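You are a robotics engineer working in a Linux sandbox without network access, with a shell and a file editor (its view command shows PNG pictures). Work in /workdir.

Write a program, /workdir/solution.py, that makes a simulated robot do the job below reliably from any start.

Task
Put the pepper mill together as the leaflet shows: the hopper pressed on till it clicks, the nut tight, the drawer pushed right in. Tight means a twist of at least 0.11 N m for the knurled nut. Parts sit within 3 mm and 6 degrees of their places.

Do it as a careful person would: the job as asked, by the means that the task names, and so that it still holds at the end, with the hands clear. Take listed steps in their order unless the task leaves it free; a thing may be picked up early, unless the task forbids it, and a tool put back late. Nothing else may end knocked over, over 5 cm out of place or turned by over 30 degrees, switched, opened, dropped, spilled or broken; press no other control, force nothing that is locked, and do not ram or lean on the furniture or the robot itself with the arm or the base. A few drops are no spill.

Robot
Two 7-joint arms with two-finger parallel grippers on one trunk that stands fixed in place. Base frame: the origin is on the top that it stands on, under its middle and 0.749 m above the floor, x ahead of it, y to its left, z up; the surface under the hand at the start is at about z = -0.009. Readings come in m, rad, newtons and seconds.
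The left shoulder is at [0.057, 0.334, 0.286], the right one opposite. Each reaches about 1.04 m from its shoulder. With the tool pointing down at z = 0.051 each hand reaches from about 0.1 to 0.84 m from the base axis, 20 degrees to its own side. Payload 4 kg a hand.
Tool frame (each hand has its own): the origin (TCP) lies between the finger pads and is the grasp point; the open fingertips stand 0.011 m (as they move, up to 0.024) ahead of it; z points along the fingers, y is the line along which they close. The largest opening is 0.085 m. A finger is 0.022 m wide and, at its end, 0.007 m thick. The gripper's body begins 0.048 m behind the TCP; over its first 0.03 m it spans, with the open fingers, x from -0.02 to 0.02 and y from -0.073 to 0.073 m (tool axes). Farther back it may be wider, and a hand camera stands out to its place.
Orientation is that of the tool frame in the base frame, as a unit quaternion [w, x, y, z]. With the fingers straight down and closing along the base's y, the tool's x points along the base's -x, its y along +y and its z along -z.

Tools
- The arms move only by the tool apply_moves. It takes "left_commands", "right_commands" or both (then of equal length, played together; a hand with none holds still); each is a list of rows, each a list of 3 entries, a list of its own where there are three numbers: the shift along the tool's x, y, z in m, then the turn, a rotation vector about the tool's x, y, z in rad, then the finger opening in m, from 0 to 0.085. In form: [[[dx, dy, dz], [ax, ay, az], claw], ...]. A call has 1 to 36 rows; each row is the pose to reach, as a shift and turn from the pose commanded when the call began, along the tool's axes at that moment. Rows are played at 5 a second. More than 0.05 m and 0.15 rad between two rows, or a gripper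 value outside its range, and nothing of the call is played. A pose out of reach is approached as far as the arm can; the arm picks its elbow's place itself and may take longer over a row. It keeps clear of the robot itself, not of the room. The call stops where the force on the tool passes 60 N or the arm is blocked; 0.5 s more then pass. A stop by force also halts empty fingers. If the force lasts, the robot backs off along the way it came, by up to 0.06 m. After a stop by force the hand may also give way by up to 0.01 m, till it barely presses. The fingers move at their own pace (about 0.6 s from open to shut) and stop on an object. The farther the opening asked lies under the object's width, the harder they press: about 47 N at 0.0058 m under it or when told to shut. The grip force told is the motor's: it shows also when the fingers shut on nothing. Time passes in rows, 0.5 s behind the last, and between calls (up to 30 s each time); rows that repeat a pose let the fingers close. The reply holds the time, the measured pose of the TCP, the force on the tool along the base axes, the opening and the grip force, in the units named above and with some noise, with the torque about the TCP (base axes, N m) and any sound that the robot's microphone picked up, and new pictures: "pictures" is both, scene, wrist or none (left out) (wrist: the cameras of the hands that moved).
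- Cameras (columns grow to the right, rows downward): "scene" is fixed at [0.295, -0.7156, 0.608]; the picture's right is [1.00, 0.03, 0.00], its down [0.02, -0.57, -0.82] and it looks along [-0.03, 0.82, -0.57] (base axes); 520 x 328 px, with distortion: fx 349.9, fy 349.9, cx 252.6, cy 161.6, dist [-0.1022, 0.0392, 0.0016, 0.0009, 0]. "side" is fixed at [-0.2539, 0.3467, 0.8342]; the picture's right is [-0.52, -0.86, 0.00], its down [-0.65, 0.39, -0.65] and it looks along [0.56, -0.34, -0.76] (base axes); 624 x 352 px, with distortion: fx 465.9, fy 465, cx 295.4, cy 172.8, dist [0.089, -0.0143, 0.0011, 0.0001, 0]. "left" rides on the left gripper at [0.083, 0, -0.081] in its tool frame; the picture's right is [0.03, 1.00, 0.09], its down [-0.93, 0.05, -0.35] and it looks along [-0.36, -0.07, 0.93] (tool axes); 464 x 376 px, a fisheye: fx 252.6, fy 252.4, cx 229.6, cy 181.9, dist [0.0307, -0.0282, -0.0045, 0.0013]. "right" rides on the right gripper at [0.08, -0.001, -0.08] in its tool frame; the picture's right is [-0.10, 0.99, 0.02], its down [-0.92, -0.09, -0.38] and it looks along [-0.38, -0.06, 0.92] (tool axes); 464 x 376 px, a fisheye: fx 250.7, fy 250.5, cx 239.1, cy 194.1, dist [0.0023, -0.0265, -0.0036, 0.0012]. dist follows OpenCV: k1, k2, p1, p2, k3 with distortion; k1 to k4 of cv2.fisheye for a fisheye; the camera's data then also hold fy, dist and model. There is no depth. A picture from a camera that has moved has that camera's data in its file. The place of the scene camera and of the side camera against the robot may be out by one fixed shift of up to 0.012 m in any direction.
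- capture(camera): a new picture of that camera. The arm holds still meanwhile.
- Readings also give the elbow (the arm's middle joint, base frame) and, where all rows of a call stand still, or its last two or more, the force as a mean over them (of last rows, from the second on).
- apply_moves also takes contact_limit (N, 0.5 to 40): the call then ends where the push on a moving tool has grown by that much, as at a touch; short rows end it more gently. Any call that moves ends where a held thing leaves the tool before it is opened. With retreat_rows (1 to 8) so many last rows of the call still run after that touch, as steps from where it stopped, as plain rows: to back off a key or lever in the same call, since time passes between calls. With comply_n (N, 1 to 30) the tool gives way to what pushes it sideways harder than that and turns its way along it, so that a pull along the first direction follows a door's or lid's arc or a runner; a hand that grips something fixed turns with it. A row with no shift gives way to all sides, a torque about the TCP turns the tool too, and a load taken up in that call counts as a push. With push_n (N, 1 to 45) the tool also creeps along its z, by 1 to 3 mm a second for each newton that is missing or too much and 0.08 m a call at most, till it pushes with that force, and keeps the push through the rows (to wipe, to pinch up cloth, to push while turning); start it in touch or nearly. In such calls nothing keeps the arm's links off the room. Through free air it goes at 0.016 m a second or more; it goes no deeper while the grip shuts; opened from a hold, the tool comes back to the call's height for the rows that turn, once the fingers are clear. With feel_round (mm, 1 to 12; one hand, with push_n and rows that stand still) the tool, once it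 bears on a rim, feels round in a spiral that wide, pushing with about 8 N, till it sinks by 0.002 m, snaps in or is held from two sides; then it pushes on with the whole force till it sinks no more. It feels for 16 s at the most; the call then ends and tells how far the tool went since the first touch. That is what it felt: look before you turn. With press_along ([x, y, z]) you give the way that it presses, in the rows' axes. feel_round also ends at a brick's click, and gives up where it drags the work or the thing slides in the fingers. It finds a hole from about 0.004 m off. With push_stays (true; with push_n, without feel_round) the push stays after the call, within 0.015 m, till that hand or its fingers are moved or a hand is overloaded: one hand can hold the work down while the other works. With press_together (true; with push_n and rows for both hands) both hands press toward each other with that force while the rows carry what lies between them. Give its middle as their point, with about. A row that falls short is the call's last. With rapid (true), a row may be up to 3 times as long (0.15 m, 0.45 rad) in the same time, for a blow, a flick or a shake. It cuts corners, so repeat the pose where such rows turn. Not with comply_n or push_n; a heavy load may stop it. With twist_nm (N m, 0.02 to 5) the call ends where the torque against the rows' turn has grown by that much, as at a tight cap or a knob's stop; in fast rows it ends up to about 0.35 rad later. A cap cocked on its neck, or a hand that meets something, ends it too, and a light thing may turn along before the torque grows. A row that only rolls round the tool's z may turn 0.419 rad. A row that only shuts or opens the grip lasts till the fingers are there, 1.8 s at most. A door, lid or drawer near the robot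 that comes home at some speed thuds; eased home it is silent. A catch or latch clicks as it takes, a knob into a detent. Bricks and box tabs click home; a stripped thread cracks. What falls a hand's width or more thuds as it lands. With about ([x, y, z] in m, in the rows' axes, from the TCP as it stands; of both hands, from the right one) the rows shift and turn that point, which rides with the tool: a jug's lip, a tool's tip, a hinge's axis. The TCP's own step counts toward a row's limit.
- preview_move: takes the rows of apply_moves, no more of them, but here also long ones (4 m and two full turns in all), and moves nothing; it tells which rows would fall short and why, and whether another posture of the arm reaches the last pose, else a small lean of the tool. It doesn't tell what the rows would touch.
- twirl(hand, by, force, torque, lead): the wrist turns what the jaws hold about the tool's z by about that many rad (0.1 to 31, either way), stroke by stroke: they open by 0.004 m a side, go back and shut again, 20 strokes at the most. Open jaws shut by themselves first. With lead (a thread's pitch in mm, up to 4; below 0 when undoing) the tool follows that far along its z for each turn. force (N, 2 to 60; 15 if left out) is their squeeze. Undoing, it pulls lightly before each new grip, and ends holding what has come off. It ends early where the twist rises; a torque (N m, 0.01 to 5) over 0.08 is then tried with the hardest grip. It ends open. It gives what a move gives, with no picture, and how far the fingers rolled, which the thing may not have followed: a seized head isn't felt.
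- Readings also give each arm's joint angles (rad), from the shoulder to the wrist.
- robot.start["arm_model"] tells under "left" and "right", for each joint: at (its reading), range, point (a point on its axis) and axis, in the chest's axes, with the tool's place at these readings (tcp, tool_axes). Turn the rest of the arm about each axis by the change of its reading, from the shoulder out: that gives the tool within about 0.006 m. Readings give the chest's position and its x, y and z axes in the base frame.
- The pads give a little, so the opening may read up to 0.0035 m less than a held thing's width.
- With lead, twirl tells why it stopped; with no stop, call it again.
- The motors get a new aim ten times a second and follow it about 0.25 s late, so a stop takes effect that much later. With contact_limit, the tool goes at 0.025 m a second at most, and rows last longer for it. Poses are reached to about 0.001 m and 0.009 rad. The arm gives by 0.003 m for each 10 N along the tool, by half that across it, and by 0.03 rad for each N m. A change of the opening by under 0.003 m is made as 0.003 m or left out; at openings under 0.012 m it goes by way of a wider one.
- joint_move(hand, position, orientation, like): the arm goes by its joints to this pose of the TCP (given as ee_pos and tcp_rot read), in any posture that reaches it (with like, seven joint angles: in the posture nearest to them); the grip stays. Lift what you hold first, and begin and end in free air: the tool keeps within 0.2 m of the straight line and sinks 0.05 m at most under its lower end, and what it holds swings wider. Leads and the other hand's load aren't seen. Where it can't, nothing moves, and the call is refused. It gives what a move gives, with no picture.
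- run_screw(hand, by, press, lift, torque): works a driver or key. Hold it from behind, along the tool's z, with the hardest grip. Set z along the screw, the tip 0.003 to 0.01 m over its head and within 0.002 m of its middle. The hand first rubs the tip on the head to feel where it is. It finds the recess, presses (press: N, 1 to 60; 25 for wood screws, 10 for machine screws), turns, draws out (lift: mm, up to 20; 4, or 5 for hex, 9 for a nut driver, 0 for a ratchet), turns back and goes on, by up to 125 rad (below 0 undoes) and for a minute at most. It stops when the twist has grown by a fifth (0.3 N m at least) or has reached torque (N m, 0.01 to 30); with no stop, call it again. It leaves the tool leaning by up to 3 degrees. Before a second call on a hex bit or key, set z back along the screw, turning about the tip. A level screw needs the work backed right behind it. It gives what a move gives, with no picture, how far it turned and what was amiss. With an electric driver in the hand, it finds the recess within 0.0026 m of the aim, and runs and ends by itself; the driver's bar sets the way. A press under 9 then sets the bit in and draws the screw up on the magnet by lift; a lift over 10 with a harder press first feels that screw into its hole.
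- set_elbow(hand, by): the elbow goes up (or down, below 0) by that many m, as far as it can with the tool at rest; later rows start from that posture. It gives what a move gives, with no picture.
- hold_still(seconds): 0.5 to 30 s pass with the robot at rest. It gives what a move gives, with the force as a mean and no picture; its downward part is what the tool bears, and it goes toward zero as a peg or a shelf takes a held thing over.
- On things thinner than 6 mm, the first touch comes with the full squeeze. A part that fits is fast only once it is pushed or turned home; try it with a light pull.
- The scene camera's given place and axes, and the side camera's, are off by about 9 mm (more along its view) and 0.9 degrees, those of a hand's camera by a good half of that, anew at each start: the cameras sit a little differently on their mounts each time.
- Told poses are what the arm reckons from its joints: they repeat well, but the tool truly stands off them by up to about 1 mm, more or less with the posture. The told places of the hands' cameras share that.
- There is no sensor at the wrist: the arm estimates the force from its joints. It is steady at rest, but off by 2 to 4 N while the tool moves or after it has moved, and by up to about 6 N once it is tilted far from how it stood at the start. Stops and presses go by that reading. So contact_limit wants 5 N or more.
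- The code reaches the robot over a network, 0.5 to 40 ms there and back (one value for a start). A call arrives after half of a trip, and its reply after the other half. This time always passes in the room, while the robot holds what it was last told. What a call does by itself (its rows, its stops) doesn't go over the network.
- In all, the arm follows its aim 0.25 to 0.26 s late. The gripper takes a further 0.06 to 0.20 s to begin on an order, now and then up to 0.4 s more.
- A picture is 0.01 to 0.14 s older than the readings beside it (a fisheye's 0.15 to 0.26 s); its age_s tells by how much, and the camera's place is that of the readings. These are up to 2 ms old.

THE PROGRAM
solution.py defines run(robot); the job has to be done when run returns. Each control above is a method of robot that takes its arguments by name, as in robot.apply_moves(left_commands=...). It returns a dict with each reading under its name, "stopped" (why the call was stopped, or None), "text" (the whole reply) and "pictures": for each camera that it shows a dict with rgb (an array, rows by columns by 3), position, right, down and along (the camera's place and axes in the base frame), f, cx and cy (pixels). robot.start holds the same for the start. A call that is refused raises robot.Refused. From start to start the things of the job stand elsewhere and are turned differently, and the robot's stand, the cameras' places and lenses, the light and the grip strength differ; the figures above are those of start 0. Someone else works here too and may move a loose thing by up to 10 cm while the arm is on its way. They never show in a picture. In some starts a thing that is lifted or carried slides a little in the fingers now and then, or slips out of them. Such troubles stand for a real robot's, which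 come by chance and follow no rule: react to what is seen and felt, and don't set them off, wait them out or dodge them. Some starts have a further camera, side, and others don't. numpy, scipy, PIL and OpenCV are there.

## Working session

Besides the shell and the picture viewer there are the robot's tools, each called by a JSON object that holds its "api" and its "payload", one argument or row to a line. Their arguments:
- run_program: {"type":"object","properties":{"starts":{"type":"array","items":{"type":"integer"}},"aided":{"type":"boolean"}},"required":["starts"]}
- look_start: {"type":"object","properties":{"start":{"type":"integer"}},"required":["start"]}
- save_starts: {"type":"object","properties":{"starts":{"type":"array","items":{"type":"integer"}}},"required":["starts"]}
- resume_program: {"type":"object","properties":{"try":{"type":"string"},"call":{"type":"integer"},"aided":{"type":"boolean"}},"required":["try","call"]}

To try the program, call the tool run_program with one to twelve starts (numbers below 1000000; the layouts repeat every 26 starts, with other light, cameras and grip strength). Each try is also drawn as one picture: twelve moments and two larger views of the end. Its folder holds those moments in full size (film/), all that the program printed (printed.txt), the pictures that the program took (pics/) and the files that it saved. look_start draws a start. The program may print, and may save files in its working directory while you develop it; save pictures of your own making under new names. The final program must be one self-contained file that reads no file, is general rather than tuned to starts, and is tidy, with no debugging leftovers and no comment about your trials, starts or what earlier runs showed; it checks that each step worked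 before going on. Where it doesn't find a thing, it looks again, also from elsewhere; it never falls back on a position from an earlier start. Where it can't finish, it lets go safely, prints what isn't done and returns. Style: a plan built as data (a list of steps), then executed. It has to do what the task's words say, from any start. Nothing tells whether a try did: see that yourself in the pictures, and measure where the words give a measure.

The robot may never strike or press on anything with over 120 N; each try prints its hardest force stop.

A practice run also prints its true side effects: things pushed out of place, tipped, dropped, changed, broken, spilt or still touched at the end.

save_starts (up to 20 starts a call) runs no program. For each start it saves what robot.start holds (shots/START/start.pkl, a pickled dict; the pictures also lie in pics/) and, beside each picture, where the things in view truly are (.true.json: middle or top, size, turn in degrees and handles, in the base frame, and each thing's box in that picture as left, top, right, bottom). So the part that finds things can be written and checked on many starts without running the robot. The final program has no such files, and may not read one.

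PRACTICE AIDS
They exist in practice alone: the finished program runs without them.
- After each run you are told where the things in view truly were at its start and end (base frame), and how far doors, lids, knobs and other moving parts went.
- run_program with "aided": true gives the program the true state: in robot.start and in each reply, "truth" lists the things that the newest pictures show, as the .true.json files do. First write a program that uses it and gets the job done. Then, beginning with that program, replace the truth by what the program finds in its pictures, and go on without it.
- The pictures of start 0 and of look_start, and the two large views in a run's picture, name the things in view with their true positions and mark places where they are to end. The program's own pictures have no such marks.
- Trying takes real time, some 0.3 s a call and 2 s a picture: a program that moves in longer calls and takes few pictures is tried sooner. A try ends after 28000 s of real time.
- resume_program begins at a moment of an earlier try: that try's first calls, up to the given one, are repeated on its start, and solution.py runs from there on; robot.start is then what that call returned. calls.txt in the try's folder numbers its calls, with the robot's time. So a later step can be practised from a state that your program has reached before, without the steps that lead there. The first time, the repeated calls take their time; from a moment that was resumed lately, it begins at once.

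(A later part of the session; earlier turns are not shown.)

```bash
cd /workdir/dev && cat src/70_steps.py
```

```text
# ---------------------------------------------------------------------------- the steps

DRAWER_OUT, DRAWER_LET_GO, DRAWER_HOME = 88, 34, 5.5  # its middle's distance from the mill's axis, mm
SEARCH = np.vstack([np.zeros(3), 0.0008 * level(around(6)), 0.0016 * level(around(8))])


class Assembler(Handler):
    """The steps of the job. Each checks its own result and raises a Setback if that is amiss."""

    def survey(self):
        scene, views = self.scene, []
        for arm in self.rig.arms:
            arm.nudge(max(0.01, SAFE_HEIGHT - arm.tool[2, 3]) * UP)
        for arm, (x, y, heading) in itertools.product(self.rig.arms, STATIONS):
            with contextlib.suppress(Setback):
                axes = hand_axes(heading * arm.side, 0.18, heading * arm.side)
                self.go(arm, pose((x, y * arm.side, SAFE_HEIGHT), axes))
                views.append(self.look(arm))
        scene.study(views)
        for frame in list(scene.places.values()):
            if tones_at(views, place_of(frame))[1] < 1.3:
                views = views + self.tour(lambda arm: self.opposite_viewpoints(arm, place_of(frame), HIGH))
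        if views is not scene.overview:
            scene.study(views)

    def find_parts(self):
        for form in ON_THE_TABLE:
            self.locate(form.part)
        self.scene.clutter = Clutter(self.scene.overview, self.scene.table, self.scene.solids())

    def feel_table(self):
        scene = self.scene
        spots, costs = self.free_spots(0.02)
        costs = [costs + self.upright_strain(arm, spots, 0.03) + 2 * length(spots - place_of(scene.places[CASE]))
                 for arm in self.rig.arms]
        side, index = np.unravel_index(np.argmin(costs), np.shape(costs))
        arm, spot = self.rig.arms[side], spots[index]
        tools = pose(spot + fingertips(0) * UP, hand_axes(around(12)))
        tool = tools[self.strain(arm, tools, 0).argmin()]
        self.go(arm, shifted(tool, 0.1 * UP))
        if tones_at([self.look(arm)], spot + disc(0, 0, 5, 15, 25))[0][:, BARE].mean() < 0.8:
            self.barred[arm] += list(tools)
            raise Setback("something lies where the table was to be felt")
        arm.fingers(0)
        arm.line(shifted(tool, 0.035 * UP), 0.02)
        arm.creep(shifted(tool, -0.025 * UP), 0.003)
        if not self.rig.reply["stopped"] or arm.tool[2, 3] > tool[2, 3] + 0.02:
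            raise Setback("the table was not felt where it was seen")
        note("table", scene.table, arm.tool[2, 3] - fingertips(0))  # DEBUG
        scene.set_table(arm.tool[2, 3] - fingertips(0))
        arm.nudge(0.1 * UP, 0.02)

    def sight_mill(self, views):
        """Measures the case in fresh views."""
        scene, before = self.scene, self.scene.places[CASE]
        if not views or not scene.track(CASE, views[-1:]):
            self.find(CASE)
        if not views or length(place_of(scene.places[CASE] - before)) > 0.012:
            raise Setback("the case was not where it had been seen")
        scene.places[CASE] = scene.measure(CASE, scene.places[CASE], views, learn=len(views) > 1)[0]
        check(self, CASE)  # DEBUG
        return views

    def find_front(self):
        """Looks at the four faces of the case; tells whether it is clear which has the drawer's opening."""
        scene = self.scene
        top, faces = place_of(scene.in_mill(z=80)), yaw_of(scene.places[CASE]) + around(4)
        views = self.sight_mill(self.tour(lambda arm: [
            min((self.viewpoint(arm, top + 0.07 * level(face + turn), face + turn) for turn in (0, 0.4, -0.4)),
                key=FIRST) for face in faces]))
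        shades = [scene.lintel_shade(scene.in_mill(turn=turn), views) for turn in around(4)]
        note("shades", shades)  # DEBUG
        fronts = [turn for turn, shade in zip(around(4), shades) if (shade or 0) > 0.25]
        fronts = fronts or [turn for turn, shade in zip(around(4), shades) if shade is None]
        if len(fronts) == 1:
            scene.places[CASE] = scene.in_mill(turn=fronts[0])
            scene.mounted = {kind: spun(pose(), -fronts[0]) @ seat for kind, seat in scene.mounted.items()}
        check(self, CASE)  # DEBUG
        return len(fronts) == 1

    def post_poses(self, worker, spot, but=()):
        """Poses in which the other hand's shut fingers stand in the way of the crank, and their strain."""
        size, helper = self.scene.size, self.rig.other(worker)
        toward, lean, roll = (grid.ravel() for grid in np.meshgrid(around(24), (1.2, 1.35, 1.5), around(4)))
        tools = pose(spot + (141 * UP - 47 * level(toward)) * MM * size, hand_axes(toward + roll, lean, toward))
        tools = tools @ pose(-fingertips(0) * UP)
        over = pose(spot + 0.16 * size * UP, hand_axes(bearing(spot - worker.shoulder)))
        sweep = worker.solids(over, 0.08) + [rod(place_of(over) + 0.068 * UP, place_of(over) + 0.2 * UP, 0.105)]
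        strain = np.maximum(self.strain(helper, tools, 0, (*but, CASE), sweep),
                            self.strain(helper, shifted(tools, 0.06 * UP), 0, (*but, CASE)))
        return tools, strain + 0.3 * np.abs(np.sin(roll))

    def lane_strain(self, frames, but):
        """For poses of the case, the strain of sliding the drawer in."""
        size, grip = self.scene.size, DRAWER.grips[0]
        lane = frames[:, None] @ pose(np.outer((DRAWER_OUT, DRAWER_HOME + 20), (MM * size, 0, 0)) + 0.01 * UP)
        holds = np.array([grip.holds(size, -lean)[0] for lean in (0.3, 0.45, 0.6)])
        strain = np.min([self.strain(arm, lane[:, :, None] @ holds, 0.075, but).max(1).min(1)
                         for arm in self.rig.arms], 0)
        gap = clearance(self.scene.solids(*but) + [self.scene.clutter], self.scene.points_of(DRAWER, lane[:, 0]), 0)
        return strain + 8 * (1 - ramp(gap, 0, 0.02))

    def work_places(self):
        """Poses of the case at which the job can be done, with their costs and workers; its own is first."""
        scene, here, arms = self.scene, self.scene.places[CASE], self.rig.arms
        gone = (CASE, RING, HOPPER, LID, CRANK, NUT)
        spots, costs = self.free_spots(0.066 * scene.size, [CASE])
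        spots, costs = np.vstack([place_of(here), spots]), np.r_[-1.5, costs + 3 * length(spots - place_of(here))]
        costs += 2 * ramp(spots[:, 0], 0.25, 0.1)
        upright = np.array([sum(self.upright_strain(arm, spots, z, gone) for z in (0.06, 0.11, 0.21)) for arm in arms])
        spindle = scene.places[STAND] @ np.vstack([STAND.grips[0].holds(scene.size, lean) for lean in (0, 0.3, -0.3)])
        costs += 0.5 * np.min([self.strain(arm, spindle, 0.026, [STAND]).min() + strain
                               for arm, strain in zip(arms, upright)], 0).clip(None, 18) + 0.05 * upright.max(0)
        options = []
        for index in [0, *1 + np.argsort((costs + upright.min(0))[1:])[:60]]:
            both = [upright[side, index] + self.post_poses(arm, spots[index], gone)[1].min()
                    for side, arm in enumerate(arms)]
            frames = pose(spots[index], about(2, yaw_of(here) + around(16 if index else 1)))
            total = costs[index] + min(both) + self.lane_strain(frames, (*gone, DRAWER))
            options += [(frame, cost, arms[np.argmin(both)]) for frame, cost in zip(frames, total)]
            BREAK[tuple(spots[index][:2])] = np.array([costs[index], upright[np.argmin(both), index], min(both) - upright[np.argmin(both), index], total.min() - costs[index] - min(both)])  # DEBUG
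        return options[:1] + sorted(options[1:], key=SECOND)[:150]

    def stand_case(self):
        """Sees to it that the case stands where both hands can work on it."""
        self.locate(CASE)
        for moves in range(3):
            front_known = self.find_front()
            options = self.work_places()
            note("places", [(o[0][:2, 3], round(float(yaw_of(o[0])), 2), round(o[1], 2), o[2].name) for o in options[:2]])  # DEBUG
            _, cost, self.worker = options[0]
            frames, costs, _ = map(np.array, zip(*options[1:]))
            if front_known and cost < costs.min() + moves:
                return
            if self.fetch(CASE, lambda: (frames[:, None], costs - costs.min())):
                self.put_down(self.held.goal)
            elif front_known and cost < OUT / 2:
                return
        raise Setback("there is no place to work on the case")

    def pick_for_mill(self, kind, route):
        """Picks a part up so that it can follow a route in the mill; if need be, by way of a handier place."""
        for _ in range(6):
            form = self.locate(kind)
            leans = LEANS if form in (STAND, DRAWER) else STEEP_LEANS if kind is SPINDLE else [0.0]
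            if form is not kind and kind is not SPINDLE:
                self.turn_up(form)
            elif self.fetch_or_shift(form, lambda: (route(), 0.0), grips=form.grips[:1], leans=leans):
                return
        raise Setback(f"there is no way to take the {kind.name} to the mill")

    def way_down(self, kind):
        """For each of many turns, a part's poses over the mill and in its seat."""
        heights = (100 if kind is SPINDLE else 160, kind.seat + 12)
        return np.stack([self.scene.in_mill(z=z, turn=around(24)) for z in heights], 1)

    def look_past_load(self):
        view = self.look(self.held.arm)
        self.sight_load(view)
        return view.without(self.scene.points_of(self.held.kind, self.held.frame))

    def hover(self):
        """Brings the held part over the mill and measures the case from two sides; returns the part's turn."""
        hold, arm, turns, views = self.held, self.held.arm, around(24), []
        tools = self.way_down(hold.kind) @ hold.tool
        strain = self.strain(arm, tools, arm.width + 0.012, [CASE]).max(1)
        sweep = ndimage.maximum_filter1d(strain, 9 if hold.kind is CRANK else 1, mode="wrap")
        last = (sweep + 0.5 * np.roll(strain, 12).clip(None, 3)).argmin()
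        first = (strain + 1.5 * np.cos(turns - turns[last])).argmin()
        note("hover", round(sweep[last], 2), round(strain[first], 2), first, last)  # DEBUG
        if strain[last] > OUT / 2:
            raise Setback(f"the {arm.name} hand cannot reach the mill")
        for index in dict.fromkeys((first, last)):
            self.go(arm, self.way_down(hold.kind)[index, 0] @ hold.tool)
            views.append(self.look_past_load())
        self.sight_mill(views)
        return turns[last]

    def lower_into_seat(self, tries):
        """Lowers the held part at one (shift, turn) after another till it sinks to its seat."""
        scene, hold, arm, kind = self.scene, self.held, self.held.arm, self.held.kind

        def tool(height):
            return shifted(scene.in_mill(z=height, turn=turn) @ hold.tool, shift)

        def proud():
            return (arm.tool - tool(kind.seat))[2, 3] / MM

        for count, (shift, turn) in enumerate(tries):
            arm.line(tool(kind.entry + 14), 0.012)
            for gap in (9, 6, 4, 3, kind.seat - 3 - kind.entry):
                if arm.creep(tool(kind.entry + gap), 0.005 if gap > 0 else 0.002):
                    break
            note("lower", kind.name, shift * 1000, round(turn, 2), round(proud(), 1), (arm.tool - tool(0))[:2, 3] * 1000, arm.reading("contact_force"))  # DEBUG
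            if proud() > kind.leeway and (proud() < kind.leeway + 8 or count % 4 == 1):
                self.sight_load(self.look(arm))
            if proud() < kind.leeway:
                return turn
            arm.nudge((tool(kind.entry + 12) - arm.tool)[2, 3] * UP, 0.008)
        raise Setback(f"the {kind.name} did not go into its seat")

    def mount(self, kind):
        """Puts a part on the mill's axis."""
        scene = self.scene
        if not self.held:
            if STAND in scene.places and self.work_places()[0][1] > 12:
                self.stand_case()
            self.pick_for_mill(kind, lambda: self.way_down(kind)[::2])
            self.held.tries = 9 if kind is SPINDLE else 1
        arm, turn = self.held.arm, self.hover()
        self.rig.heard = ""
        if kind is CRANK:
            turn = self.lower_into_seat((np.zeros(3), turn + 0.1 * step) for step in range(-9, 10))
        else:
            self.lower_into_seat((shift, turn) for shift in SEARCH)
        self.let_go()
        scene.mounted[kind] = spun(pose(kind.seat * MM * scene.size * UP), turn)
        arm.nudge((scene.in_mill(z=205) - arm.tool)[2, 3] * UP, 0.015)

    def over_mill(self, height, opening):
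        """The worker's upright poses with the fingertips at a height over the mill's foot, and their strain."""
        tools = pose(place_of(self.scene.in_mill(z=height)) + fingertips(opening) * UP, hand_axes(around(12)))
        return tools, self.strain(self.worker, tools, opening, [CASE])

    def sight_from_above(self):
        tools, strain = self.over_mill(204, WIDE_OPEN)
        first = (strain[:6] + strain[6:]).argmin()
        viewpoints = [(strain[index], tools[index]) for index in (first, first + 6)]
        return self.sight_mill(self.tour(lambda arm: viewpoints, [self.worker]))

    def touch_from_above(self, height, opening):
        """Sets the worker's fingertips on the mill; returns how far above this height they touch, in mm."""
        arm = self.worker
        tools, strain = self.over_mill(height, opening)
        tool = tools[(strain + 0.1 * np.abs(arm.solve(tools)[0][:, 6] - arm.posture[6])).argmin()]
        self.go(arm, shifted(tool, 0.045 * UP))
        arm.fingers(opening)
        arm.home_in(shifted(tool, 0.01 * UP))
        arm.creep(shifted(tool, -0.008 * UP), 0.001, 6)
        note("touch", height, (arm.tool - tool)[2, 3] / MM, self.rig.reply["stopped"], arm.reading("contact_force"))  # DEBUG
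        return (arm.tool - tool)[2, 3] / MM

    def press_hopper(self):
        """Presses on the hopper's rim with both fingertips, ever harder, till it clicks."""
        def clicked():
            return "snap" in self.rig.heard or "click" in self.rig.heard

        if clicked():
            return
        self.sight_from_above()
        self.touch_from_above(LID.seat, 0.0538 * self.scene.size - 0.007)
        for force in (15, 25, 35, 45):
            if not clicked():
                self.worker.rest(12, push_n=force)
                note("press", force, self.rig.heard, self.worker.tool[2, 3] * 1000, self.worker.width * 1000)  # DEBUG
        self.worker.nudge(0.07 * UP, 0.015)
        if not clicked():
            raise Setback("the hopper did not click")

    def sight_crank(self):
        """Measures the case and the way that the crank points."""
        scene, views, found = self.scene, self.sight_from_above(), []
        knob = CRANK.patches[0][0] * scene.size
        for turn, droop in itertools.product(around(24), (0.05, 0.2)):
            guess = scene.in_mill(z=CRANK.seat + 1, turn=turn) @ pose(axes=about(1, droop))
            if min(tones_at([view], carry(guess, knob))[0][:, BARE].mean() for view in views) < 0.5:
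                frame, support = scene.fit(CRANK.shape, guess, views, 0.008, free=(3, 4, 5))
                found.append((frame, support * tones_at(views, carry(frame, knob))[0][:, WARM].mean()))
        frame, merit = max(found, key=SECOND, default=(None, 0))
        note("crank", sorted(round(s, 2) for _, s in found)[::-1][:6], found and np.degrees([yaw_of(frame), tilt_of(frame)]))  # DEBUG
        if merit < 0.12:
            raise Setback("the crank is not seen on the mill")
        scene.mounted[CRANK] = np.linalg.inv(scene.places[CASE]) @ frame
        return frame

    def round_nut(self, tool):
        """Sets the worker's open fingers round the nut."""
        self.go(self.worker, shifted(tool, 0.035 * UP), alone=False)
        self.worker.fingers(0.034)
        self.worker.home_in(tool)
        if not self.worker.is_at(tool, 0.003, 0.04):
            raise Setback("the fingers did not get down to the nut")

    def screw_down(self):
        """Turns the nut till the torque has been reached twice over."""
        scene, arm = self.scene, self.worker
        height, tight = NUT.seat + 2.5, 0
        for _ in range(8):
            middle = place_of(scene.in_mill(z=height)) + fingertips(0.0215) * UP
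            self.round_nut(pose(middle, hand_axes(bearing(middle - arm.shoulder))))
            start = arm.tool
            stop = str(self.rig.call("twirl", hand=arm.name, by=12, force=20, torque=0.22, lead=1.0)["stopped"])
            note("twirl", stop, self.rig.reply.get("fingers rolled"), (arm.tool - start)[:3, 3] * 1000, arm.tool[:2, 2], self.rig.heard)  # DEBUG
            height = max(height + (arm.tool - start)[2, 3] / MM, NUT_TIGHT + 2)
            tight = tight + 1 if "torque" in stop else 0
            arm.fingers(0.034)
            arm.nudge(0.05 * UP, 0.015)
            if tight == 2 or "hold nothing" in stop:
                return tight == 2
            scene.track(CASE, [self.look(arm)])
        return False

    def tighten_nut(self):
        """Screws the nut down while the other hand keeps the crank from turning along."""
        scene, arm, helper = self.scene, self.worker, self.rig.other(self.worker)
        if NUT not in scene.mounted:
            self.mount(NUT)
        crank = self.sight_crank()
        posts, strain = self.post_poses(arm, place_of(scene.places[CASE]))
        ahead = (yaw_of(crank) - bearing(-posts[:, :3, 2])) % (2 * np.pi)
        strain += 0.05 * ahead + 20 * (np.abs(wrap(ahead)) < 0.6)
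        note("post", strain.min(), posts[strain.argmin()][:3, 2:].T.round(2).tolist(), helper.solve(posts[strain.argmin()]))  # DEBUG
        if strain.min() > OUT / 2:
            raise Setback("no hand can hold the crank")
        if abs(wrap(ahead[strain.argmin()])) < 0.6:
            self.turn_spindle(1.5 - wrap(ahead[strain.argmin()]))
        post = posts[strain.argmin()]
        helper.fingers(0)
        self.go(helper, shifted(post, 0.05 * UP))
        self.barred[helper].append(post)
        try:
            helper.home_in(post)
            tight = self.screw_down()
        finally:
            self.park(arm)
            helper.nudge(0.006 * level(bearing(post[:3, 2]) + np.pi / 2) - 0.01 * post[:3, 2], 0.006)
            helper.nudge(0.05 * UP, 0.015)
        proud = self.touch_from_above(NUT_TIGHT + 18, 0)
        arm.nudge(0.05 * UP, 0.015)
        if proud < -4 and not tight:
            scene.lost[NUT] = scene.places[CASE] @ scene.mounted.pop(NUT)
        if proud > 3 or not tight:
            raise Setback("the nut did not come down tight")

    def turn_spindle(self, turn):
        """Turns the crank by way of the nut, and leaves it in the middle of its play on the square."""
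        arm, play = self.worker, np.copysign(0.087, turn)
        turns = np.r_[np.linspace(0, turn + play, int(abs(turn + play) / 0.13) + 2), [turn + play] * 3, turn]
        runs = spun(self.over_mill(NUT_TIGHT + 4, 0.0215)[0][:, None], -turns)
        wraps_round = np.ptp(arm.solve(runs)[0][..., 6], axis=1) > 4
        run = runs[(self.strain(arm, runs, 0.034, [CASE]).max(1) + OUT * wraps_round).argmin()]
        self.park(self.rig.other(arm))
        self.round_nut(run[0])
        arm.fingers(0.0215 * self.scene.size - 0.007)
        arm.follow(run[1:])
        arm.fingers(0.034)
        arm.nudge(0.05 * UP, 0.015)
        self.scene.mounted[CRANK] = spun(pose(), turn) @ self.scene.mounted[CRANK]

    def point_crank(self):
        """Turns the crank till it points as on the leaflet."""
        for count in range(5):
            turn = wrap(-yaw_of(self.sight_crank()) + yaw_of(self.scene.places[CASE]) + np.pi / 2)
            if count and abs(turn) < 0.04:
                return
            self.turn_spindle(turn)
        raise Setback("the crank does not point as on the leaflet")

    def sight_front(self):
        """Measures the case from the front."""
        target, front = place_of(self.scene.in_mill(100, 70)), yaw_of(self.scene.places[CASE])
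        return self.sight_mill(self.tour(lambda arm: sorted(
            (self.viewpoint(arm, target, front + turn) for turn in (0, 0.5, -0.5, 1.0, -1.0)), key=FIRST)[:2]))

    def sight_drawer(self):
        """Returns how far the drawer stands out of the case."""
        scene, views = self.scene, self.sight_front()
        found = [scene.fit(DRAWER_FRONT, scene.in_mill(x, DRAWER.seat), views, 0.004,
                           blockers=scene.solids_of(CASE)[2:3]) for x in np.arange(DRAWER_HOME, 60, 5)]
        frame, support = max(found, key=SECOND)
        seat = np.linalg.inv(scene.places[CASE]) @ frame
        note("drawer", [round(s, 2) for _, s in found], place_of(seat) * 1000 / scene.size, yaw_of(seat))  # DEBUG
        if support < 0.3 or abs(seat[1, 3]) > 0.005:
            scene.lost[DRAWER] = scene.places[CASE] @ scene.mounted.pop(DRAWER)
            raise Setback("the drawer is not seen in the case")
        scene.mounted[DRAWER] = seat
        return seat[0, 3] - DRAWER_HOME * MM * scene.size

    def insert_drawer(self):
        """Slides the drawer as far into the case as the fingers can follow."""
        scene = self.scene
        self.locate(DRAWER)
        views = self.sight_front()
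        note("front", scene.lintel_shade(scene.places[CASE], views))  # DEBUG
        if (scene.lintel_shade(scene.places[CASE], views) or 1) < 0.15:
            self.find_front()
        self.pick_for_mill(DRAWER, lambda: np.array([[scene.in_mill(x, DRAWER.seat + z) for x, z in (
            (DRAWER_OUT, 110), (DRAWER_OUT, 0), (DRAWER_LET_GO, 0))]]))
        hold, arm, front = self.held, self.held.arm, scene.places[CASE][:3, 0]

        def tool(x, z):
            return scene.in_mill(x, DRAWER.seat + z) @ hold.tool

        self.go(arm, tool(DRAWER_OUT, 110))
        frame, support = scene.fit(MILL.shape, scene.places[CASE], [self.look_past_load()],
                                   blockers=scene.solids_of(CASE)[3:])
        note("still there", support, place_of(frame - scene.places[CASE]) * 1000)  # DEBUG
        if support < 0.15 or length(place_of(frame - scene.places[CASE])) > 0.005:
            raise Setback("the case has been moved")
        self.go(arm, tool(DRAWER_OUT, 12))
        self.look_past_load()
        arm.home_in(tool(78, 5), front)
        arm.creep(tool(78, -5), 0.001, 6)
        floor = (arm.tool - tool(78, 0))[2, 3] / MM + 0.8
        note("floor", floor, self.rig.reply["stopped"])  # DEBUG
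        arm.nudge(0.006 * UP)
        arm.home_in(tool(76, floor), front)
        touched = arm.creep(tool(DRAWER_LET_GO, floor), 0.003)
        note("slid", touched, arm.reading("contact_force"))  # DEBUG
        self.let_go()
        scene.mounted[DRAWER] = np.linalg.inv(scene.places[CASE]) @ hold.frame
        arm.nudge(0.03 * front - 0.04 * arm.tool[:3, 2], 0.012)

    def push_drawer(self):
        """Pushes the drawer home by its knob, with shut fingers."""
        scene = self.scene
        if DRAWER not in scene.mounted:
            self.insert_drawer()
        out = self.sight_drawer()
        lean, roll = (grid.ravel() for grid in np.meshgrid((0.3, 0.45, 0.6, 0.8), around(4)))
        pushes = pose(axes=hand_axes(roll, lean, np.pi)) @ pose(-fingertips(0) * UP)
        tools = np.array([scene.in_mill(x, 25) @ pushes for x in (68, 115)])
        strain = np.array([self.strain(arm, tools, 0, [CASE], scene.solids_of(CASE)[2:3]).max(0)
                           + length(place_of(arm.tool - scene.places[CASE])) for arm in self.rig.arms])
        strain += 2 * np.abs(lean - 0.6) + 0.3 * np.abs(np.cos(roll))
        side, index = np.unravel_index(strain.argmin(), strain.shape)
        arm, push = self.rig.arms[side], pushes[index]
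        arm.fingers(0)
        self.go(arm, scene.in_mill(82 + out / MM, 25) @ push)
        touched = arm.creep(scene.in_mill(58, 25) @ push, 0.003, 15)
        note("pushed", touched, arm.reading("contact_force"), self.rig.heard)  # DEBUG
        arm.nudge(0.025 * scene.places[CASE][:3, 0], 0.01)
        if self.sight_drawer() > 0.0015:
            raise Setback("the drawer is not right in")

    def withdraw(self):
        if self.held:
            self.held.tries = 0
        self.free_hands()
        for arm in sorted(self.rig.arms, key=lambda arm: -arm.tool[2, 3]):
            self.park(arm)


# ---------------------------------------------------------------------------- the plan

@dataclass
class Step:
    """What is to be the case afterward, the action that brings it about, and its arguments."""
    aim: str
    action: callable
    arguments: tuple = ()
    tries: int = 8
    vital: bool = True  # whether the later steps depend on it


PLAN = [
    Step("the table surveyed", Assembler.survey, tries=3),
    Step("the parts found", Assembler.find_parts, tries=4),
    Step("the table's height felt", Assembler.feel_table),
    Step("the case in reach of both hands", Assembler.stand_case),
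    Step("the spindle in the case", Assembler.mount, (SPINDLE,)),
    Step("the burr ring in the case", Assembler.mount, (RING,)),
    Step("the hopper on the case", Assembler.mount, (HOPPER,)),
    Step("the hopper clicked home", Assembler.press_hopper, tries=3, vital=False),
    Step("the lid on the hopper", Assembler.mount, (LID,)),
    Step("the crank on the spindle's square", Assembler.mount, (CRANK,)),
    Step("the nut on the thread", Assembler.mount, (NUT,)),
    Step("the nut tight", Assembler.tighten_nut, tries=5, vital=False),
    Step("the crank pointing as on the leaflet", Assembler.point_crank, tries=3, vital=False),
    Step("the drawer in its opening", Assembler.insert_drawer),
    Step("the drawer right in", Assembler.push_drawer),
]
FINISH = Step("the hands clear", Assembler.withdraw)


def carry_out(assembler, step):
    """Tries a step till it has worked; tells whether it has."""
    for attempt in range(step.tries):
        try:
            note("==", step.aim, assembler.rig.readings["time"], CALLS[0])  # DEBUG
            if attempt:
                assembler.free_hands()
            step.action(assembler, *step.arguments)
            return True
        except Setback as setback:
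            print(f"{step.aim}: {setback}")
            note("!!", setback)  # DEBUG
    return False


def run(robot):
    assembler, left = Assembler(robot), [*PLAN, FINISH]
    for step in PLAN:
        if carry_out(assembler, step):
            left.remove(step)
        elif step.vital:
            break
    if carry_out(assembler, FINISH):
        left.remove(FINISH)
    print("Not done: " + "; ".join(step.aim for step in left) if left else "The pepper mill is put together.")
```

```bash
cd /workdir/dev && cat debug.py ed.py off.py resume.sh lg.sh kp.py par.sh; ls; ls ../runs | tail -20
```

```text
import pickle,traceback,time
np.set_printoptions(precision=2,suppress=True,linewidth=170,legacy='1.25')
LOG=[];CALLS=[0];KEPT=[];TRUTH={};BREAK={}
TN={CASE:'pepper mill case',DRAWER:'pepper drawer',BLOCK:'spindle block',HOPPER:'brass hopper',LID:'hopper lid',CRANK:'crank',RING:'burr ring',NUT:'knurled nut',SPINDLE:'grinder spindle',STAND:'spindle block'}
KEY={f:(k.name if f is k else f'{k.name}#{i}') for k in TN if k is not STAND for i,f in enumerate([k]+k.forms)};KN={v:k for k,v in KEY.items()}
def note(*a): LOG.append(f"[{CALLS[0]}] "+' '.join(str(x) for x in a))
def keep(H,arm,picture,hidden):
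    h=H.held
    KEPT.append(dict(call=CALLS[0],cam=arm.name,picture=dict(picture),hidden=hidden,tool=arm.tool,width=arm.width,gauge=H.scene.gauge.copy(),truth=dict(TRUTH),
        places={KEY[k]:f.copy() for k,f in H.scene.places.items()},mounted={k.name:f.copy() for k,f in H.scene.mounted.items()},held=h and (h.kind.name,h.tool.copy())))
    if h and TN[h.kind] in TRUTH:
        t=TRUTH[TN[h.kind]];P=h.kind.shape.points;c=carry(h.frame,[(P.min(0)+P.max(0))/2*H.scene.size])[0]
        note('  in hand',len(KEPT)-1,h.kind.name,(t['centre']-c)@arm.tool[:3,:3]*1000,'tilt',t['tilt'])
def check(H,k):
    if TN[k] not in TRUTH: return
    t=TRUTH[TN[k]];y=np.radians(t['yaw']);c=np.array(t['centre']);f=H.scene.places[k]
    if k is CRANK: c=c-(t['size'][0]-t['size'][1])/2*level(y)
    if k in(DRAWER,CASE): y-=np.pi/2
    if k is DRAWER: c=c-0.0095*level(y)
    c[2]=t['foot_top_z'][0];note('  err',k.name,(f[:3,3]-c)*1000,round(np.degrees(wrap(yaw_of(f)-y)),1) if k.sides else '')
def logged(rig,control):
    CALLS[0]+=1;r=rig.reply
    for t in r.get('truth',[]): TRUTH[t['name']]=t
    odd=[k for k in r if 'reach' in k or 'short' in k]
    if odd or r.get('heard') or (r['stopped'] and 'as much as was asked' not in r['stopped']): note('  >',control,r['stopped'],odd,r.get('heard',''),*([a.tool[:3,3] for a in rig.arms if len(a.load)]),r['time'])
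_run=run
STATES={}
_carry=carry_out
def carry_out(A,step):
    n=(PLAN+[FINISH]).index(step);sc=A.scene
    if not A.held:
        STATES[n]=dict(call=CALLS[0],gauge=sc.gauge.copy(),known=sc.known.copy(),boards=[(b.frame,b.half) for b in sc.boards],
            places={KEY[k]:f.copy() for k,f in sc.places.items()},lost={KEY[k]:f for k,f in sc.lost.items()},heard=A.rig.heard,mounted={k.name:f.copy() for k,f in sc.mounted.items()},worker=A.worker and A.worker.name,
            claws=[a.claw for a in A.rig.arms],readings={k:v for k,v in A.rig.readings.items() if k!='pictures'},
            extra={k:copy.deepcopy(v) for k,v in vars(A).items() if k not in('rig','scene','worker','held','barred')})
        if sc.clutter: STATES['clutter']=dict(sides=sc.clutter.sides,gaps=np.float16(sc.clutter.gaps))
    return _carry(A,step)
def run(robot):
    t=time.process_time()
    try: _run(robot)
    except Exception:
        LOG.append(traceback.format_exc());print(traceback.format_exc()[-500:])
    finally:
        note('cpu',time.process_time()-t);open('log.txt','w').write('\n'.join(LOG)+'\n');pickle.dump(KEPT,open('kept.pkl','wb'));pickle.dump(STATES,open('states.pkl','wb'))
def sub(p,*pairs):
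    p=_p(p);s=open(p).read()
    for a,b in zip(pairs[::2],pairs[1::2]):
        assert s.count(a)==1,(p,a,s.count(a));s=s.replace(a,b)
    open(p,'w').write(s)
def between(p,a,b,new):
    p=_p(p);s=open(p).read();i=s.index(a);j=s.index(b,i+1) if b else len(s);open(p,'w').write(s[:i]+new+s[j:])
def _p(p):
    import glob
    return glob.glob(f'/workdir/dev/src/{p}_*.py')[0] if isinstance(p,int) else p
import pickle,sys,glob,numpy as np,cv2
sys.path.insert(0,'/workdir/dev')
for f in sorted(glob.glob('/workdir/dev/src/*.py'))+['/workdir/dev/debug.py']: exec(compile(open(f).read(),f,'exec'))
class Fake:
    def __init__(s,n=0): s.start=pickle.load(open(f'/workdir/shots/{n}/start.pkl','rb'))
def kept(run): return pickle.load(open(f'/workdir/runs/{run}/kept.pkl','rb'))
def kview(k,sc): return View(k['picture'],sc.gauge[:6] if k['cam']=='left' else sc.gauge[6:12],k['hidden'])
def kscene(k):
    A=Assembler(Fake());sc=A.scene;sc.gauge[:]=k['gauge'];sc.places={KN[n]:f for n,f in k['places'].items()};sc.mounted={KN[n]:f for n,f in k['mounted'].items()}
    return A,sc
def state(run,n):
    S=pickle.load(open(run if '/' in run else f'/workdir/runs/{run}/states.pkl','rb'));s=S[n]
    A=Assembler(Fake());sc=A.scene;A.rig.readings.update(s['readings'])
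    sc.gauge[:]=s['gauge'];sc.known=s['known'];sc.boards=[Solid(*b) for b in s['boards']]
    sc.places={KN[k]:f for k,f in s['places'].items()};sc.mounted={KN[k]:f for k,f in s['mounted'].items()}
    sc.clutter=Clutter.__new__(Clutter);sc.clutter.sides=S['clutter']['sides'];sc.clutter.gaps=np.float64(S['clutter']['gaps'])
    for a in A.rig.arms:
        if a.name==s['worker']: A.worker=a
    return A,sc
def crop(v,c,half,n=300,pts=None,g=0.75,text=''):
    u=v.project(np.array(c,float));r=half/length(np.array(c)-v.place)*v.focal[0];k=n/2/r
    M=np.array([[k,0,n/2-k*u[0]],[0,k,n/2-k*u[1]]])
    im=cv2.warpAffine(np.ascontiguousarray(v.rgb[:,:,::-1]),M,(n,n),flags=cv2.INTER_CUBIC)
    im=np.uint8(255*np.clip(im/max(1,np.percentile(im,99)),0,1)**g)
    for P,col in (pts or []):
        for q in P: cv2.circle(im,tuple(int(round(x*8)) for x in M@[q[0],q[1],1]),8,col,-1,cv2.LINE_AA,3)
    cv2.putText(im,text,(3,13),0,0.45,(0,0,255),1)
    return im
def outline(v,sc,shape,f):
    P=shape.outline(carry(np.linalg.inv(f),[v.place])[0]/sc.size)[0];u=v.project(carry(f,P*sc.size));return u[sample(v.usable,u)>0.99]
def show(ims,cols=5,path='/tmp/m.png'):
    ims=list(ims);cols=min(cols,len(ims))
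    while len(ims)%cols: ims.append(ims[0]*0)
    cv2.imwrite(path,np.vstack([np.hstack(ims[i:i+cols]) for i in range(0,len(ims),cols)]))
#!/bin/bash
# usage: resume.sh runs/NNN_startS step [laststep]
cd /workdir
cat > /tmp/res.py <<P
def _run(robot):
    S=pickle.load(open('/workdir/$1/states.pkl','rb'));s=S[$2]
    start=dict(s['readings']);start.update(robot.start)
    class R:
        def __getattr__(self,k): return start if k=='start' else getattr(robot,k)
    A=Assembler(R());sc=A.scene;K=KN;CALLS[0]=s['call']
    sc.gauge[:]=s['gauge'];sc.known=s['known'];sc.boards=[Solid(*b) for b in s['boards']]
    sc.places={K[k]:f for k,f in s['places'].items()};sc.mounted={K[k]:f for k,f in s['mounted'].items()}
    sc.clutter=Clutter.__new__(Clutter);sc.clutter.sides=S['clutter']['sides'];sc.clutter.gaps=np.float64(S['clutter']['gaps'])
    for a,c in zip(A.rig.arms,s['claws']):
        a.claw=c
        if a.name==s['worker']: A.worker=a
    vars(A).update(s['extra']);A.rig.heard=s['heard'];sc.lost={K[k]:f for k,f in s['lost'].items()}
    if 'experiment' in globals(): return experiment(A)
    for step in (PLAN+[FINISH])[$2:${3:-99}+1]:
        if not carry_out(A,step): break
P
cat /tmp/res.py $4 > /tmp/res2.py
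dev/build.sh /tmp/res2.py
python -c "import pickle;print('call',pickle.load(open('/workdir/$1/states.pkl','rb'))[$2]['call'])"
#!/bin/bash
# lg.sh run from to  : condensed log between call numbers
awk -v a=${2:-0} -v b=${3:-99999} '{n=$1; gsub(/[\[\]]/,"",n); if(n+0>=a && n+0<=b || $1 !~ /^\[/) print}' /workdir/runs/$1/log.txt | grep -v 'joint_move None' | grep -Ev "${4:-XXXX}" | cut -c1-200
import sys,pickle,numpy as np,cv2
# kp.py run from to [cols] [scale]
K=pickle.load(open(f'/workdir/runs/{sys.argv[1]}/kept.pkl','rb'))
a,b=int(sys.argv[2]),int(sys.argv[3]);cols=int(sys.argv[4]) if len(sys.argv)>4 else 3;sc=float(sys.argv[5]) if len(sys.argv)>5 else 1
ims=[]
for i,k in enumerate(K):
    if a<=k['call']<=b:
        im=cv2.resize(np.ascontiguousarray(k['picture']['rgb'][...,::-1]),None,fx=sc,fy=sc,interpolation=cv2.INTER_CUBIC if sc>1 else cv2.INTER_AREA)
        cv2.putText(im,f"{i} c{k['call']} {k['cam'][0]}",(4,14),0,0.5,(0,255,255),1);ims.append(im)
while len(ims)%cols: ims.append(ims[0]*0)
cv2.imwrite('/tmp/m.png',np.vstack([np.hstack(ims[i:i+cols]) for i in range(0,len(ims),cols)]));print(len(ims))
#!/bin/bash
# par.sh script  -> all 26 layouts on two cores
export OMP_NUM_THREADS=1 OPENBLAS_NUM_THREADS=1 OPENCV_FOR_THREADS_NUM=1
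python $@ $(seq 0 12) > /tmp/o1 2>&1 & python $@ $(seq 13 25) > /tmp/o2 2>&1; wait; cat /tmp/o1 /tmp/o2
base0.py
base1.py
build.sh
camu.py
collect.py
dat.py
debug.py
e1.py
e10.py
e11.py
e12.py
e13.py
e14.py
e2.py
e3.py
e4.py
e5.py
e6.py
e7.py
e8.py
e9.py
ed.py
handfit.py
kp.py
lay.py
lg.sh
mont.py
off.py
par.sh
resume.sh
showdata.py
src
t1.py
t10.py
t2.py
t3.py
t4.py
t5.py
t6.py
t7.py
t8.py
t9.py
tab.py
x_lay.py
024_start7
025_start0
026_start0
027_start11
027_start13
027_start16
027_start22
027_start24
027_start8
028_start10
028_start12
028_start15
028_start18
028_start19
028_start20
029_start1
029_start15
029_start4
029_start6
030_start1
```

```bash
cd /workdir && dev/lg.sh 030_start1 0 99999 'in hand|err ' | head -230
```

```text
[0] == the table surveyed 0.0 0
[68] search lid [[0.56, 0.08, 0.08]]
[68] search case [[0.33, 0.01, 0.01]]
[68] search drawer [[0.39, 0.06, 0.05]]
[68] search spindle in its block [[0.5, 0.08, 0.08]]
[68] search hopper [[0.48, 0.13, 0.08]]
[68] search crank [[0.33, 0.03, 0.03]]
[68] search burr ring [[0.5, 0.15, 0.09]]
[68] search nut [[0.11, 0.06, 0.04]]
[80] search lid [[0.72, 0.08, 0.08]]
[80] search case [[0.33, 0.01, 0.01]]
[80] search drawer [[0.38, 0.06, 0.04]]
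[80] search spindle in its block [[0.5, 0.08, 0.08]]
[80] search hopper [[0.46, 0.13, 0.08]]
[80] search crank [[0.33, 0.03, 0.03]]
[80] search burr ring [[0.42, 0.15, 0.09]]
[80] search nut [[0.1, 0.08, 0.06]]
[80] == the parts found 146.5 80
[93] search nut [[0.08, 0.04], [0.1], [0.07, 0.04]]
[100] search nut [[0.12, 0.1], [0.12, 0.11], [0.09, 0.06]]
[111]   stray right 0.143 [0.85 0.06 0.39 0.01 0.05 0.05 0.5 ]
[115] search nut [[0.06, 0.06], [0.06], [0.04, 0.03]]
[124] search nut [[0.07, 0.05], [0.07, 0.03], [0.04, 0.03]]
[138] search nut [[0.18, 0.11], [0.2, 0.2], [0.17, 0.07]]
[153] search nut [[0.04, 0.03], [0.07, 0.06], [0.06, 0.03]]
[153] == the table's height felt 288.6 153
[164] table -0.004833104115671062 -0.0045783060088974495
[165] == the case in reach of both hands 317.2 165
[183] track case 1 0.61 [0.16 1.54]
[183] shades [0.0660973440662182, 0.6864701246481101, 0.07034380787871901, -0.1484023501718641]
[183] places [(array([0.13, 0.13]), 2.37, 111.47, 'right'), (array([0.17, 0.08]), -0.78, 1.57, 'right')]
[183] hold case ('right', 0.0, 32, 0.0) 0.0
[191] track case 2 0.51 [0.23 0.02]
[191] hold case ('right', 0.0, 32, 0.0) 0.0
[197] track case 1 0.54 [-0.4   0.11]
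[203] grip case 31.7 32.1 [-0.57 -0.38 -0.33]
[205]   > apply_moves stopped in row 13 (right hand): the held thing left the tool; the commanded pose is now the measured one []  [0.16 0.1  0.12] 381.2
[205] !! the part slipped out of the right hand
[205] == the case in reach of both hands 381.2 205
[218] search case [[0.55, 0.01, 0.01]]
[240] track case 1 0.6 [-1.4  1.4]
[240] shades [0.6965571203612421, 0.047350606145648705, -0.10621987765802902, 0.031541310555353495]
[240] places [(array([0.14, 0.08]), 0.79, 2.79, 'right'), (array([0.17, 0.08]), 0.79, 1.5, 'right')]
[240] hold case ('right', 0.0, 32, 0.0) 0.0
[248] track case 2 0.53 [ 0.16 -0.19]
[248] hold case ('right', 0.0, 32, 0.0) 0.0
[251] track case 1 0.54 [0.39 0.3 ]
[257] grip case 31.7 32.1 [ 0.23  0.41 -0.89]
[278] track case 1 0.61 [ 0.67 -0.01]
[278] shades [0.687579689533637, 0.05200527734418909, -0.11454562902131675, 0.03256569860603742]
[278] places [(array([0.18, 0.07]), 0.8, -0.39, 'right'), (array([0.17, 0.08]), 0.8, 1.39, 'right')]
[278] == the spindle in the case 494.6 278
[278] hold spindle in its block ('right', 0.0, 10, 0.0) 0.36
[285] track spindle in its block 2 0.46 [-0.31  0.33]
[285] hold spindle in its block ('right', 0.0, 10, 0.0) 0.35
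[289] track spindle in its block 1 0.61 [ 0.23 -0.15]
[295] grip spindle in its block 9.6 10.0 [ 0.16 -0.16 -0.25]
[296] hover 0.0 0.0 12 0
[301] load spindle 1.5 -0.0 0.33 0.33
[307] load spindle 1.9 -0.0 0.3 0.3
[307] track case 1 0.51 [0.09 0.03]
[313] lower spindle [0. 0. 0.] 0.0 0.1 [-0.51  0.24] [-1.5 -0.7  4.4]
[315] == the burr ring in the case 551.4 315
[315] hold burr ring None 14.0
[315] hold burr ring ('left', 0.15, 32.5, 0.0) 2.62
[324]   stray left 0.149 [0.64 0.14 0.92 0.02 0.64 0.12 0.75]
[328] track burr ring 2 0.23 [ 0.76 -0.29]
[328] hold burr ring ('left', 0.15, 32.5, 0.0) 2.61
[332] track burr ring 1 0.53 [-0.37  0.25]
[338] grip burr ring 32.4 32.6 [-0.45  0.12  0.18]
[349] hold burr ring ('right', 0.0, 32.5, 0.0) 0.0
[360]   stray right 0.16 [0.59 0.18 0.85 0.02 0.79 0.19 0.76]
[363] track burr ring 2 0.45 [-0.39 -0.17]
[363] hold burr ring ('right', 0.0, 32.5, 0.0) 0.0
[365]   stray right 0.149 [0.63 0.14 0.9  0.03 0.77 0.2  0.78]
[368] track burr ring 1 0.42 [0.25 0.32]
[374] grip burr ring 33.1 32.6 [ 0.26  0.21 -0.09]
[375] hover 0.0 0.0 16 4
[379] load burr ring -0.2 0.0 0.42 0.41
[385] load burr ring 0.5 0.0 0.52 0.52
[385] track case 1 0.56 [-0.58 -0.37]
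[391] lower burr ring [0. 0. 0.] 1.05 -0.0 [0.24 0.36] [-2.4 -0.7  0.2]
[393] == the hopper on the case 682.5 393
[393] hold hopper ('right', 0.0, 56.5, 0.0) 0.0
[401] track hopper 2 0.28 [-0.82 -0.35]
[401] hold hopper ('right', 0.0, 56.5, 0.0) 0.0
[404] track hopper 1 0.68 [0.68 0.79]
[410] grip hopper 55.2 56.7 [-0.01 -0.    0.09]
[411] hover 0.0 0.0 16 4
[416] load hopper 0.0 -0.0 0.5 0.5
[421] load hopper 0.2 -0.0 0.48 0.48
[421] track case 1 0.57 [0.14 0.15]
[427] lower hopper [0. 0. 0.] 1.05 1.8 [0.24 0.57] [-2.  -0.3  2.2]
[429] == the hopper clicked home 734.7 429
[437] track case 1 0.56 [0.8  0.13]
[445] touch 113 2.3144169556237046 stopped in row 13 (right hand): the force on the tool changed by as much as was asked; the commanded pose now lies on the row's line, as far along as the tool got [-
[446] press 15  131.6 45.1
[447] press 25  131.1 45.6
[448]   > apply_moves None [] snap 765.0
[448] press 35 snap 130.1 46.300000000000004
[449]   > apply_moves stopped in row 4 (right hand): the held thing left the tool; the commanded pose is now the measured one []  766.0
[449] == the lid on the hopper 766.0 449
[449] hold lid ('right', 0.0, 57, 0.0) 0.0
[458] track lid 2 0.61 [-0.08  0.47]
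[458] hold lid ('right', 0.0, 57, 0.0) 0.0
[460]   stray right 0.141 [0.51 0.12 0.79 0.02 0.73 0.18 0.68]
[463] track lid 1 0.53 [-0.07  0.02]
[469] table felt 0.08178540413482198
[474] grip lid 56.9 57.2 [-0.2  -0.27 -0.58]
[475] hover 0.0 0.0 16 4
[479] load lid -0.3 -0.0 0.43 0.43
[484] load lid 0.1 -0.0 0.51 0.51
[484] track case 1 0.49 [0.47 1.29]
[490] lower lid [0. 0. 0.] 1.05 1.4 [-0.66 -0.8 ] [-0.7 -2.7  1.2]
[492] == the crank on the spindle's square 826.8 492
[492] hold crank ('left', 0.0, 20.5, 0.0) 5.0
[506] track crank 2 0.29 [ 0.52 -0.52]
[506] hold crank ('left', 0.0, 20.5, 0.0) 5.04
[511] track crank 1 0.62 [ 0.35 -0.27]
[517] table felt 0.2874783479357712
[522] grip crank 19.9 20.6 [0.29 0.38 0.28]
[523] hover 0.0 0.0 23 11
[530] load crank -1.4 -0.2 0.46 0.39
[535] load crank -2.2 -0.6 0.42 0.42
[535] track case 1 0.48 [ 0.11 -2.42]
[541] lower crank [0. 0. 0.] 1.98 5.5 [ 0.28 -0.16] [ 1.5 -0.2 -0.6]
[542] load crank 0.4 0.7 0.41 0.34
[549] lower crank [0. 0. 0.] 2.08 5.5 [ 0.68 -0.05] [1.6 0.1 0.7]
[550] load crank -0.1 0.6 0.38 0.33
[557] lower crank [0. 0. 0.] 2.18 5.2 [ 0.49 -0.23] [0.2 0.5 1.7]
[558] load crank 0.1 0.4 0.43 0.33
[565] lower crank [0. 0. 0.] 2.28 4.9 [ 0.69 -0.21] [-0.7 -1.1  2.4]
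[566] load crank 0.2 0.4 0.4 0.33
[573] lower crank [0. 0. 0.] 2.38 4.5 [ 0.69 -0.29] [1.  0.4 0.4]
[574] load crank -1.3 -4.2 0.4 0.31
[576] == the nut on the thread 939.6 576
[576] hold nut None 14.0
[576] hold nut ('left', 0.45, 21.5, 1.5) 6.6
[585] track nut 2 0.04 [-2.44 -3.21]
[585] search nut [[0.08, 0.04, 0.03]]
[594] search nut [[0.12, 0.08], [0.2, 0.1], [0.09, 0.04]]
[600]   stray right 0.256 [1.78 0.5  1.02 0.02 0.04 0.14 0.96]
[602]   > apply_moves None ['right hand out of reach, approached as far as the arm can']  990.4
[602] !! the right hand did not get to its place
[602] == the nut on the thread 990.4 602
[602] hold nut None 14.0
[602] hold nut ('left', 0.45, 21.5, 1.5) 6.6
[603]   stray right 0.237 [1.95 0.53 1.02 0.03 0.68 0.21 0.73]
[616] track nut 2 0.04 [-1.74 -2.36]
[616] search nut [[0.14, 0.04, 0.03]]
[625] search nut [[0.11, 0.08], [0.16], [0.06, 0.01]]
[632] search nut [[0.4, 0.11], [0.21, 0.21], [0.22, 0.1]]
[648] search nut [[0.05, 0.04], [0.08, 0.08], [0.06, 0.02]]
[648] !! the nut was not where it had been seen
[648] == the nut on the thread 1073.9 648
[648] hold nut None 14.0
[648] hold nut ('left', 0.45, 21.5, 1.5) 6.69
[656] track nut 2 0.06 [0.04 0.01]
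[656] search nut [[0.14, 0.07, 0.05]]
[656] hold nut ('left', 0.3, 21.5, 1.5) 7.21
[659] track nut 1 0.01 [ 0.58 -1.52]
[659] search nut [[0.16, 0.08, 0.01]]
[659] !! the nut has moved
[659] == the nut on the thread 1091.0 659
[659] hold nut None 14.0
[659] hold nut ('left', 0.3, 21.5, 1.5) 7.21
[667] track nut 2 0.07 [1.9  1.66]
[667] search nut [[0.1, 0.08, 0.05]]
[667] hold nut ('left', 0.45, 21.5, 1.5) 6.67
[672] track nut 1 0.0 [-1.93  0.61]
[672] search nut [[0.02, 0.02, 0.01]]
[672] !! the nut has moved
[672] == the nut on the thread 1113.8 672
[672] hold nut None 14.0
[672] hold nut ('left', 0.45, 21.5, 1.5) 6.67
[680] track nut 2 0.1 [-0.25 -1.22]
[680] search nut [[0.13, 0.06, 0.03]]
[680] hold nut ('left', 0.45, 21.5, 1.5) 6.84
[685] track nut 1 0.01 [1.27 0.42]
[685] search nut [[0.02, 0.01, 0.01]]
[685] !! the nut has moved
[685] == the nut on the thread 1137.2 685
[685] hold nut None 14.0
[685] hold nut ('left', 0.45, 21.5, 1.5) 6.84
[695] track nut 2 0.07 [0.1  0.94]
[695] search nut [[0.1, 0.08, 0.07]]
[695] hold nut ('left', 0.45, 21.5, 1.5) 6.6
[700] track nut 1 0.01 [-2.88  1.95]
[700] search nut [[0.02, 0.02, 0.01]]
[700] !! the nut has moved
[700] == the nut on the thread 1165.0 700
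[700] hold nut None 14.0
[700] hold nut ('left', 0.45, 21.5, 1.5) 6.6
[710] track nut 2 0.08 [-0.08  0.66]
[710] search nut [[0.13, 0.08, 0.04]]
[710] hold nut ('left', 0.45, 21.5, 1.5) 6.51
[715] track nut 1 0.01 [ 0.74 -3.67]
[715] search nut [[0.02, 0.01, 0.01]]
[715] !! the nut has moved
[715] == the nut on the thread 1193.7 715
[715] hold nut None 14.0
[715] hold nut ('left', 0.45, 21.5, 1.5) 6.51
[725] track nut 2 0.08 [-0.04  0.38]
[725] search nut [[0.11, 0.08, 0.07]]
[725] hold nut ('left', 0.45, 21.5, 1.5) 6.54
[730] track nut 1 0.01 [ 1.86 -1.38]
[730] search nut [[0.02, 0.01, 0.01]]
[730] !! the nut has moved
[730] == the hands clear 1221.8 730
[736] cpu 110.767101845
```

```bash
cd /workdir && ls runs/030_start1 runs/030_start1/film; cat dev/t8.py dev/t9.py; ls shots/1 shots/1/pics
```

```text
runs/030_start1:
calls.txt
film
film.png
kept.pkl
log.txt
pics
printed.txt
solution.py
states.pkl

runs/030_start1/film:
00_0s.png
01_35s.png
02_71s.png
03_104s.png
04_191s.png
05_276s.png
06_431s.png
07_594s.png
08_774s.png
09_905s.png
10_1057s.png
11_1235s.png
exec(open('/workdir/dev/off.py').read())
CASES=[('024_start6',RING,35,37,40),('027_start22',HOPPER,27,29,33),('027_start24',HOPPER,18,20,24),('027_start11',HOPPER,27,29,33),('027_start8',SPINDLE,30,32,36),('028_start15',SPINDLE,56,58,62),('028_start19',SPINDLE,95,97,101),('028_start20',SPINDLE,53,55,59),
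('027_start8',DRAWER,18,20,24),('027_start11',DRAWER,18,20,24),('027_start22',DRAWER,18,20,24),('027_start16',DRAWER,18,20,24),('028_start15',LID,20,22,26),('028_start19',LID,27,29,33),('028_start15',NUT,42,44,48),('028_start20',NUT,31,33,37),('028_start20',CRANK,42,44,48),('028_start10',CRANK,35,37,41)]
ims=[]
for run,kind,a,b,c in CASES:
    if len(sys.argv)>1 and kind.name not in sys.argv: continue
    K=kept(run);A,sc=kscene(K[b]);t=K[c-1]['truth'][TN[kind]];sc.forget(kind);LOG.clear();t0=time.time()
    far=[kview(k,sc) for k in K[a:b]];near=[kview(k,sc) for k in K[b:c]];out=[]
    for V,half,kw in ((far,0.33,{}),(near,0.05,dict(least=0.03,count=1))):
        f=sc.search([f for f in kind.forms if f is not SPINDLE],sc.chart(kind,V,t['centre'],half),**kw)
        if f:
            P=kind.shape.points;F=sc.places[f];cc=carry(F,carry(f.within,[(P.min(0)+P.max(0))/2])*sc.size)[0]
            out+=[LOG[-1].split(kind.name)[1],round(np.degrees(tilt_of(f.within))),((cc-t['centre'])*1000).round(),round(np.degrees(yaw_of(F)))]
        else: out+=[LOG[-1].split(kind.name)[1],None]
    print(run[9:],kind.name,t['tilt'],*out,round(time.time()-t0))
    if f: ims.append(crop(near[0],t['centre'],max(t['size'])*0.75,220,[(outline(near[0],sc,f.shape,F),(0,255,0))],text=run[9:]))
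show(ims,6)
exec(open('/workdir/dev/off.py').read())
# survey on stored data -> /workdir/data/s{n}.pkl states
def toolof(p):
    r=p['reply'];c=p['cam'];return pose(r[c+'_ee_pos'],Rotation.from_quat(np.roll(r[c+'_tcp_rot'],-1)).as_matrix())
for s in map(int,sys.argv[1:]):
    t0=time.time();D=pickle.load(open(f'/workdir/data/{s}.pkl','rb'));A=Assembler(Fake(s));sc=A.scene;V=[];TRUTH.clear();TRUTH.update(D['truth']);LOG.clear()
    for p in D['pics']:
        if p['cam'] in('left','right') and p['tag']=='survey':
            b=hand_balls(p['reply'][p['cam']+'_width']);b=b[b[:,2]>-0.09]
            cols=[(*e.shoulder[:2],z,0.048) for e in A.rig.arms for z in np.arange(0.04,0.3,0.04)]
            V.append(View(p,sc.gauge[:6] if p['cam']=='left' else sc.gauge[6:12],np.vstack([np.c_[carry(toolof(p),b[:,:3]),b[:,3]+0.001],cols])))
            for t in p['reply']['truth']: TRUTH[t['name']]=t
    sc.study(V);out=[l.split('[[')[1][:-2].replace('0.','').replace(', ','/') for l in LOG];LOG.clear()
    y=np.radians(TRUTH[TN[CASE]]['yaw'])-np.pi/2
    if CASE in sc.places: F=sc.places[CASE];sc.places[CASE]=spun(F,np.round(wrap(y-yaw_of(F))/(np.pi/2))*np.pi/2)
    for k in ON_THE_TABLE:
        if k in sc.places:
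            check(A,k);e=np.array(LOG[-1].split('[')[2].split(']')[0].split(),float)
            if length(e[:2])>6: out.append(f'BAD {k.name} {e.round()}')
        else: out.append('MISS '+k.name)
    print(s,*out,round(time.time()-t0),flush=True)
    STATES.clear();_carry=lambda *a:0;carry_out(A,PLAN[2]);pickle.dump(STATES,open(f'/workdir/data/s{s}.pkl','wb'))
shots/1:
pics
start.pkl

shots/1/pics:
000_left.json
000_left.png
000_left.true.json
000_right.json
000_right.png
000_right.true.json
000_scene.json
000_scene.png
000_scene.true.json
000_side.json
000_side.png
000_side.true.json
```

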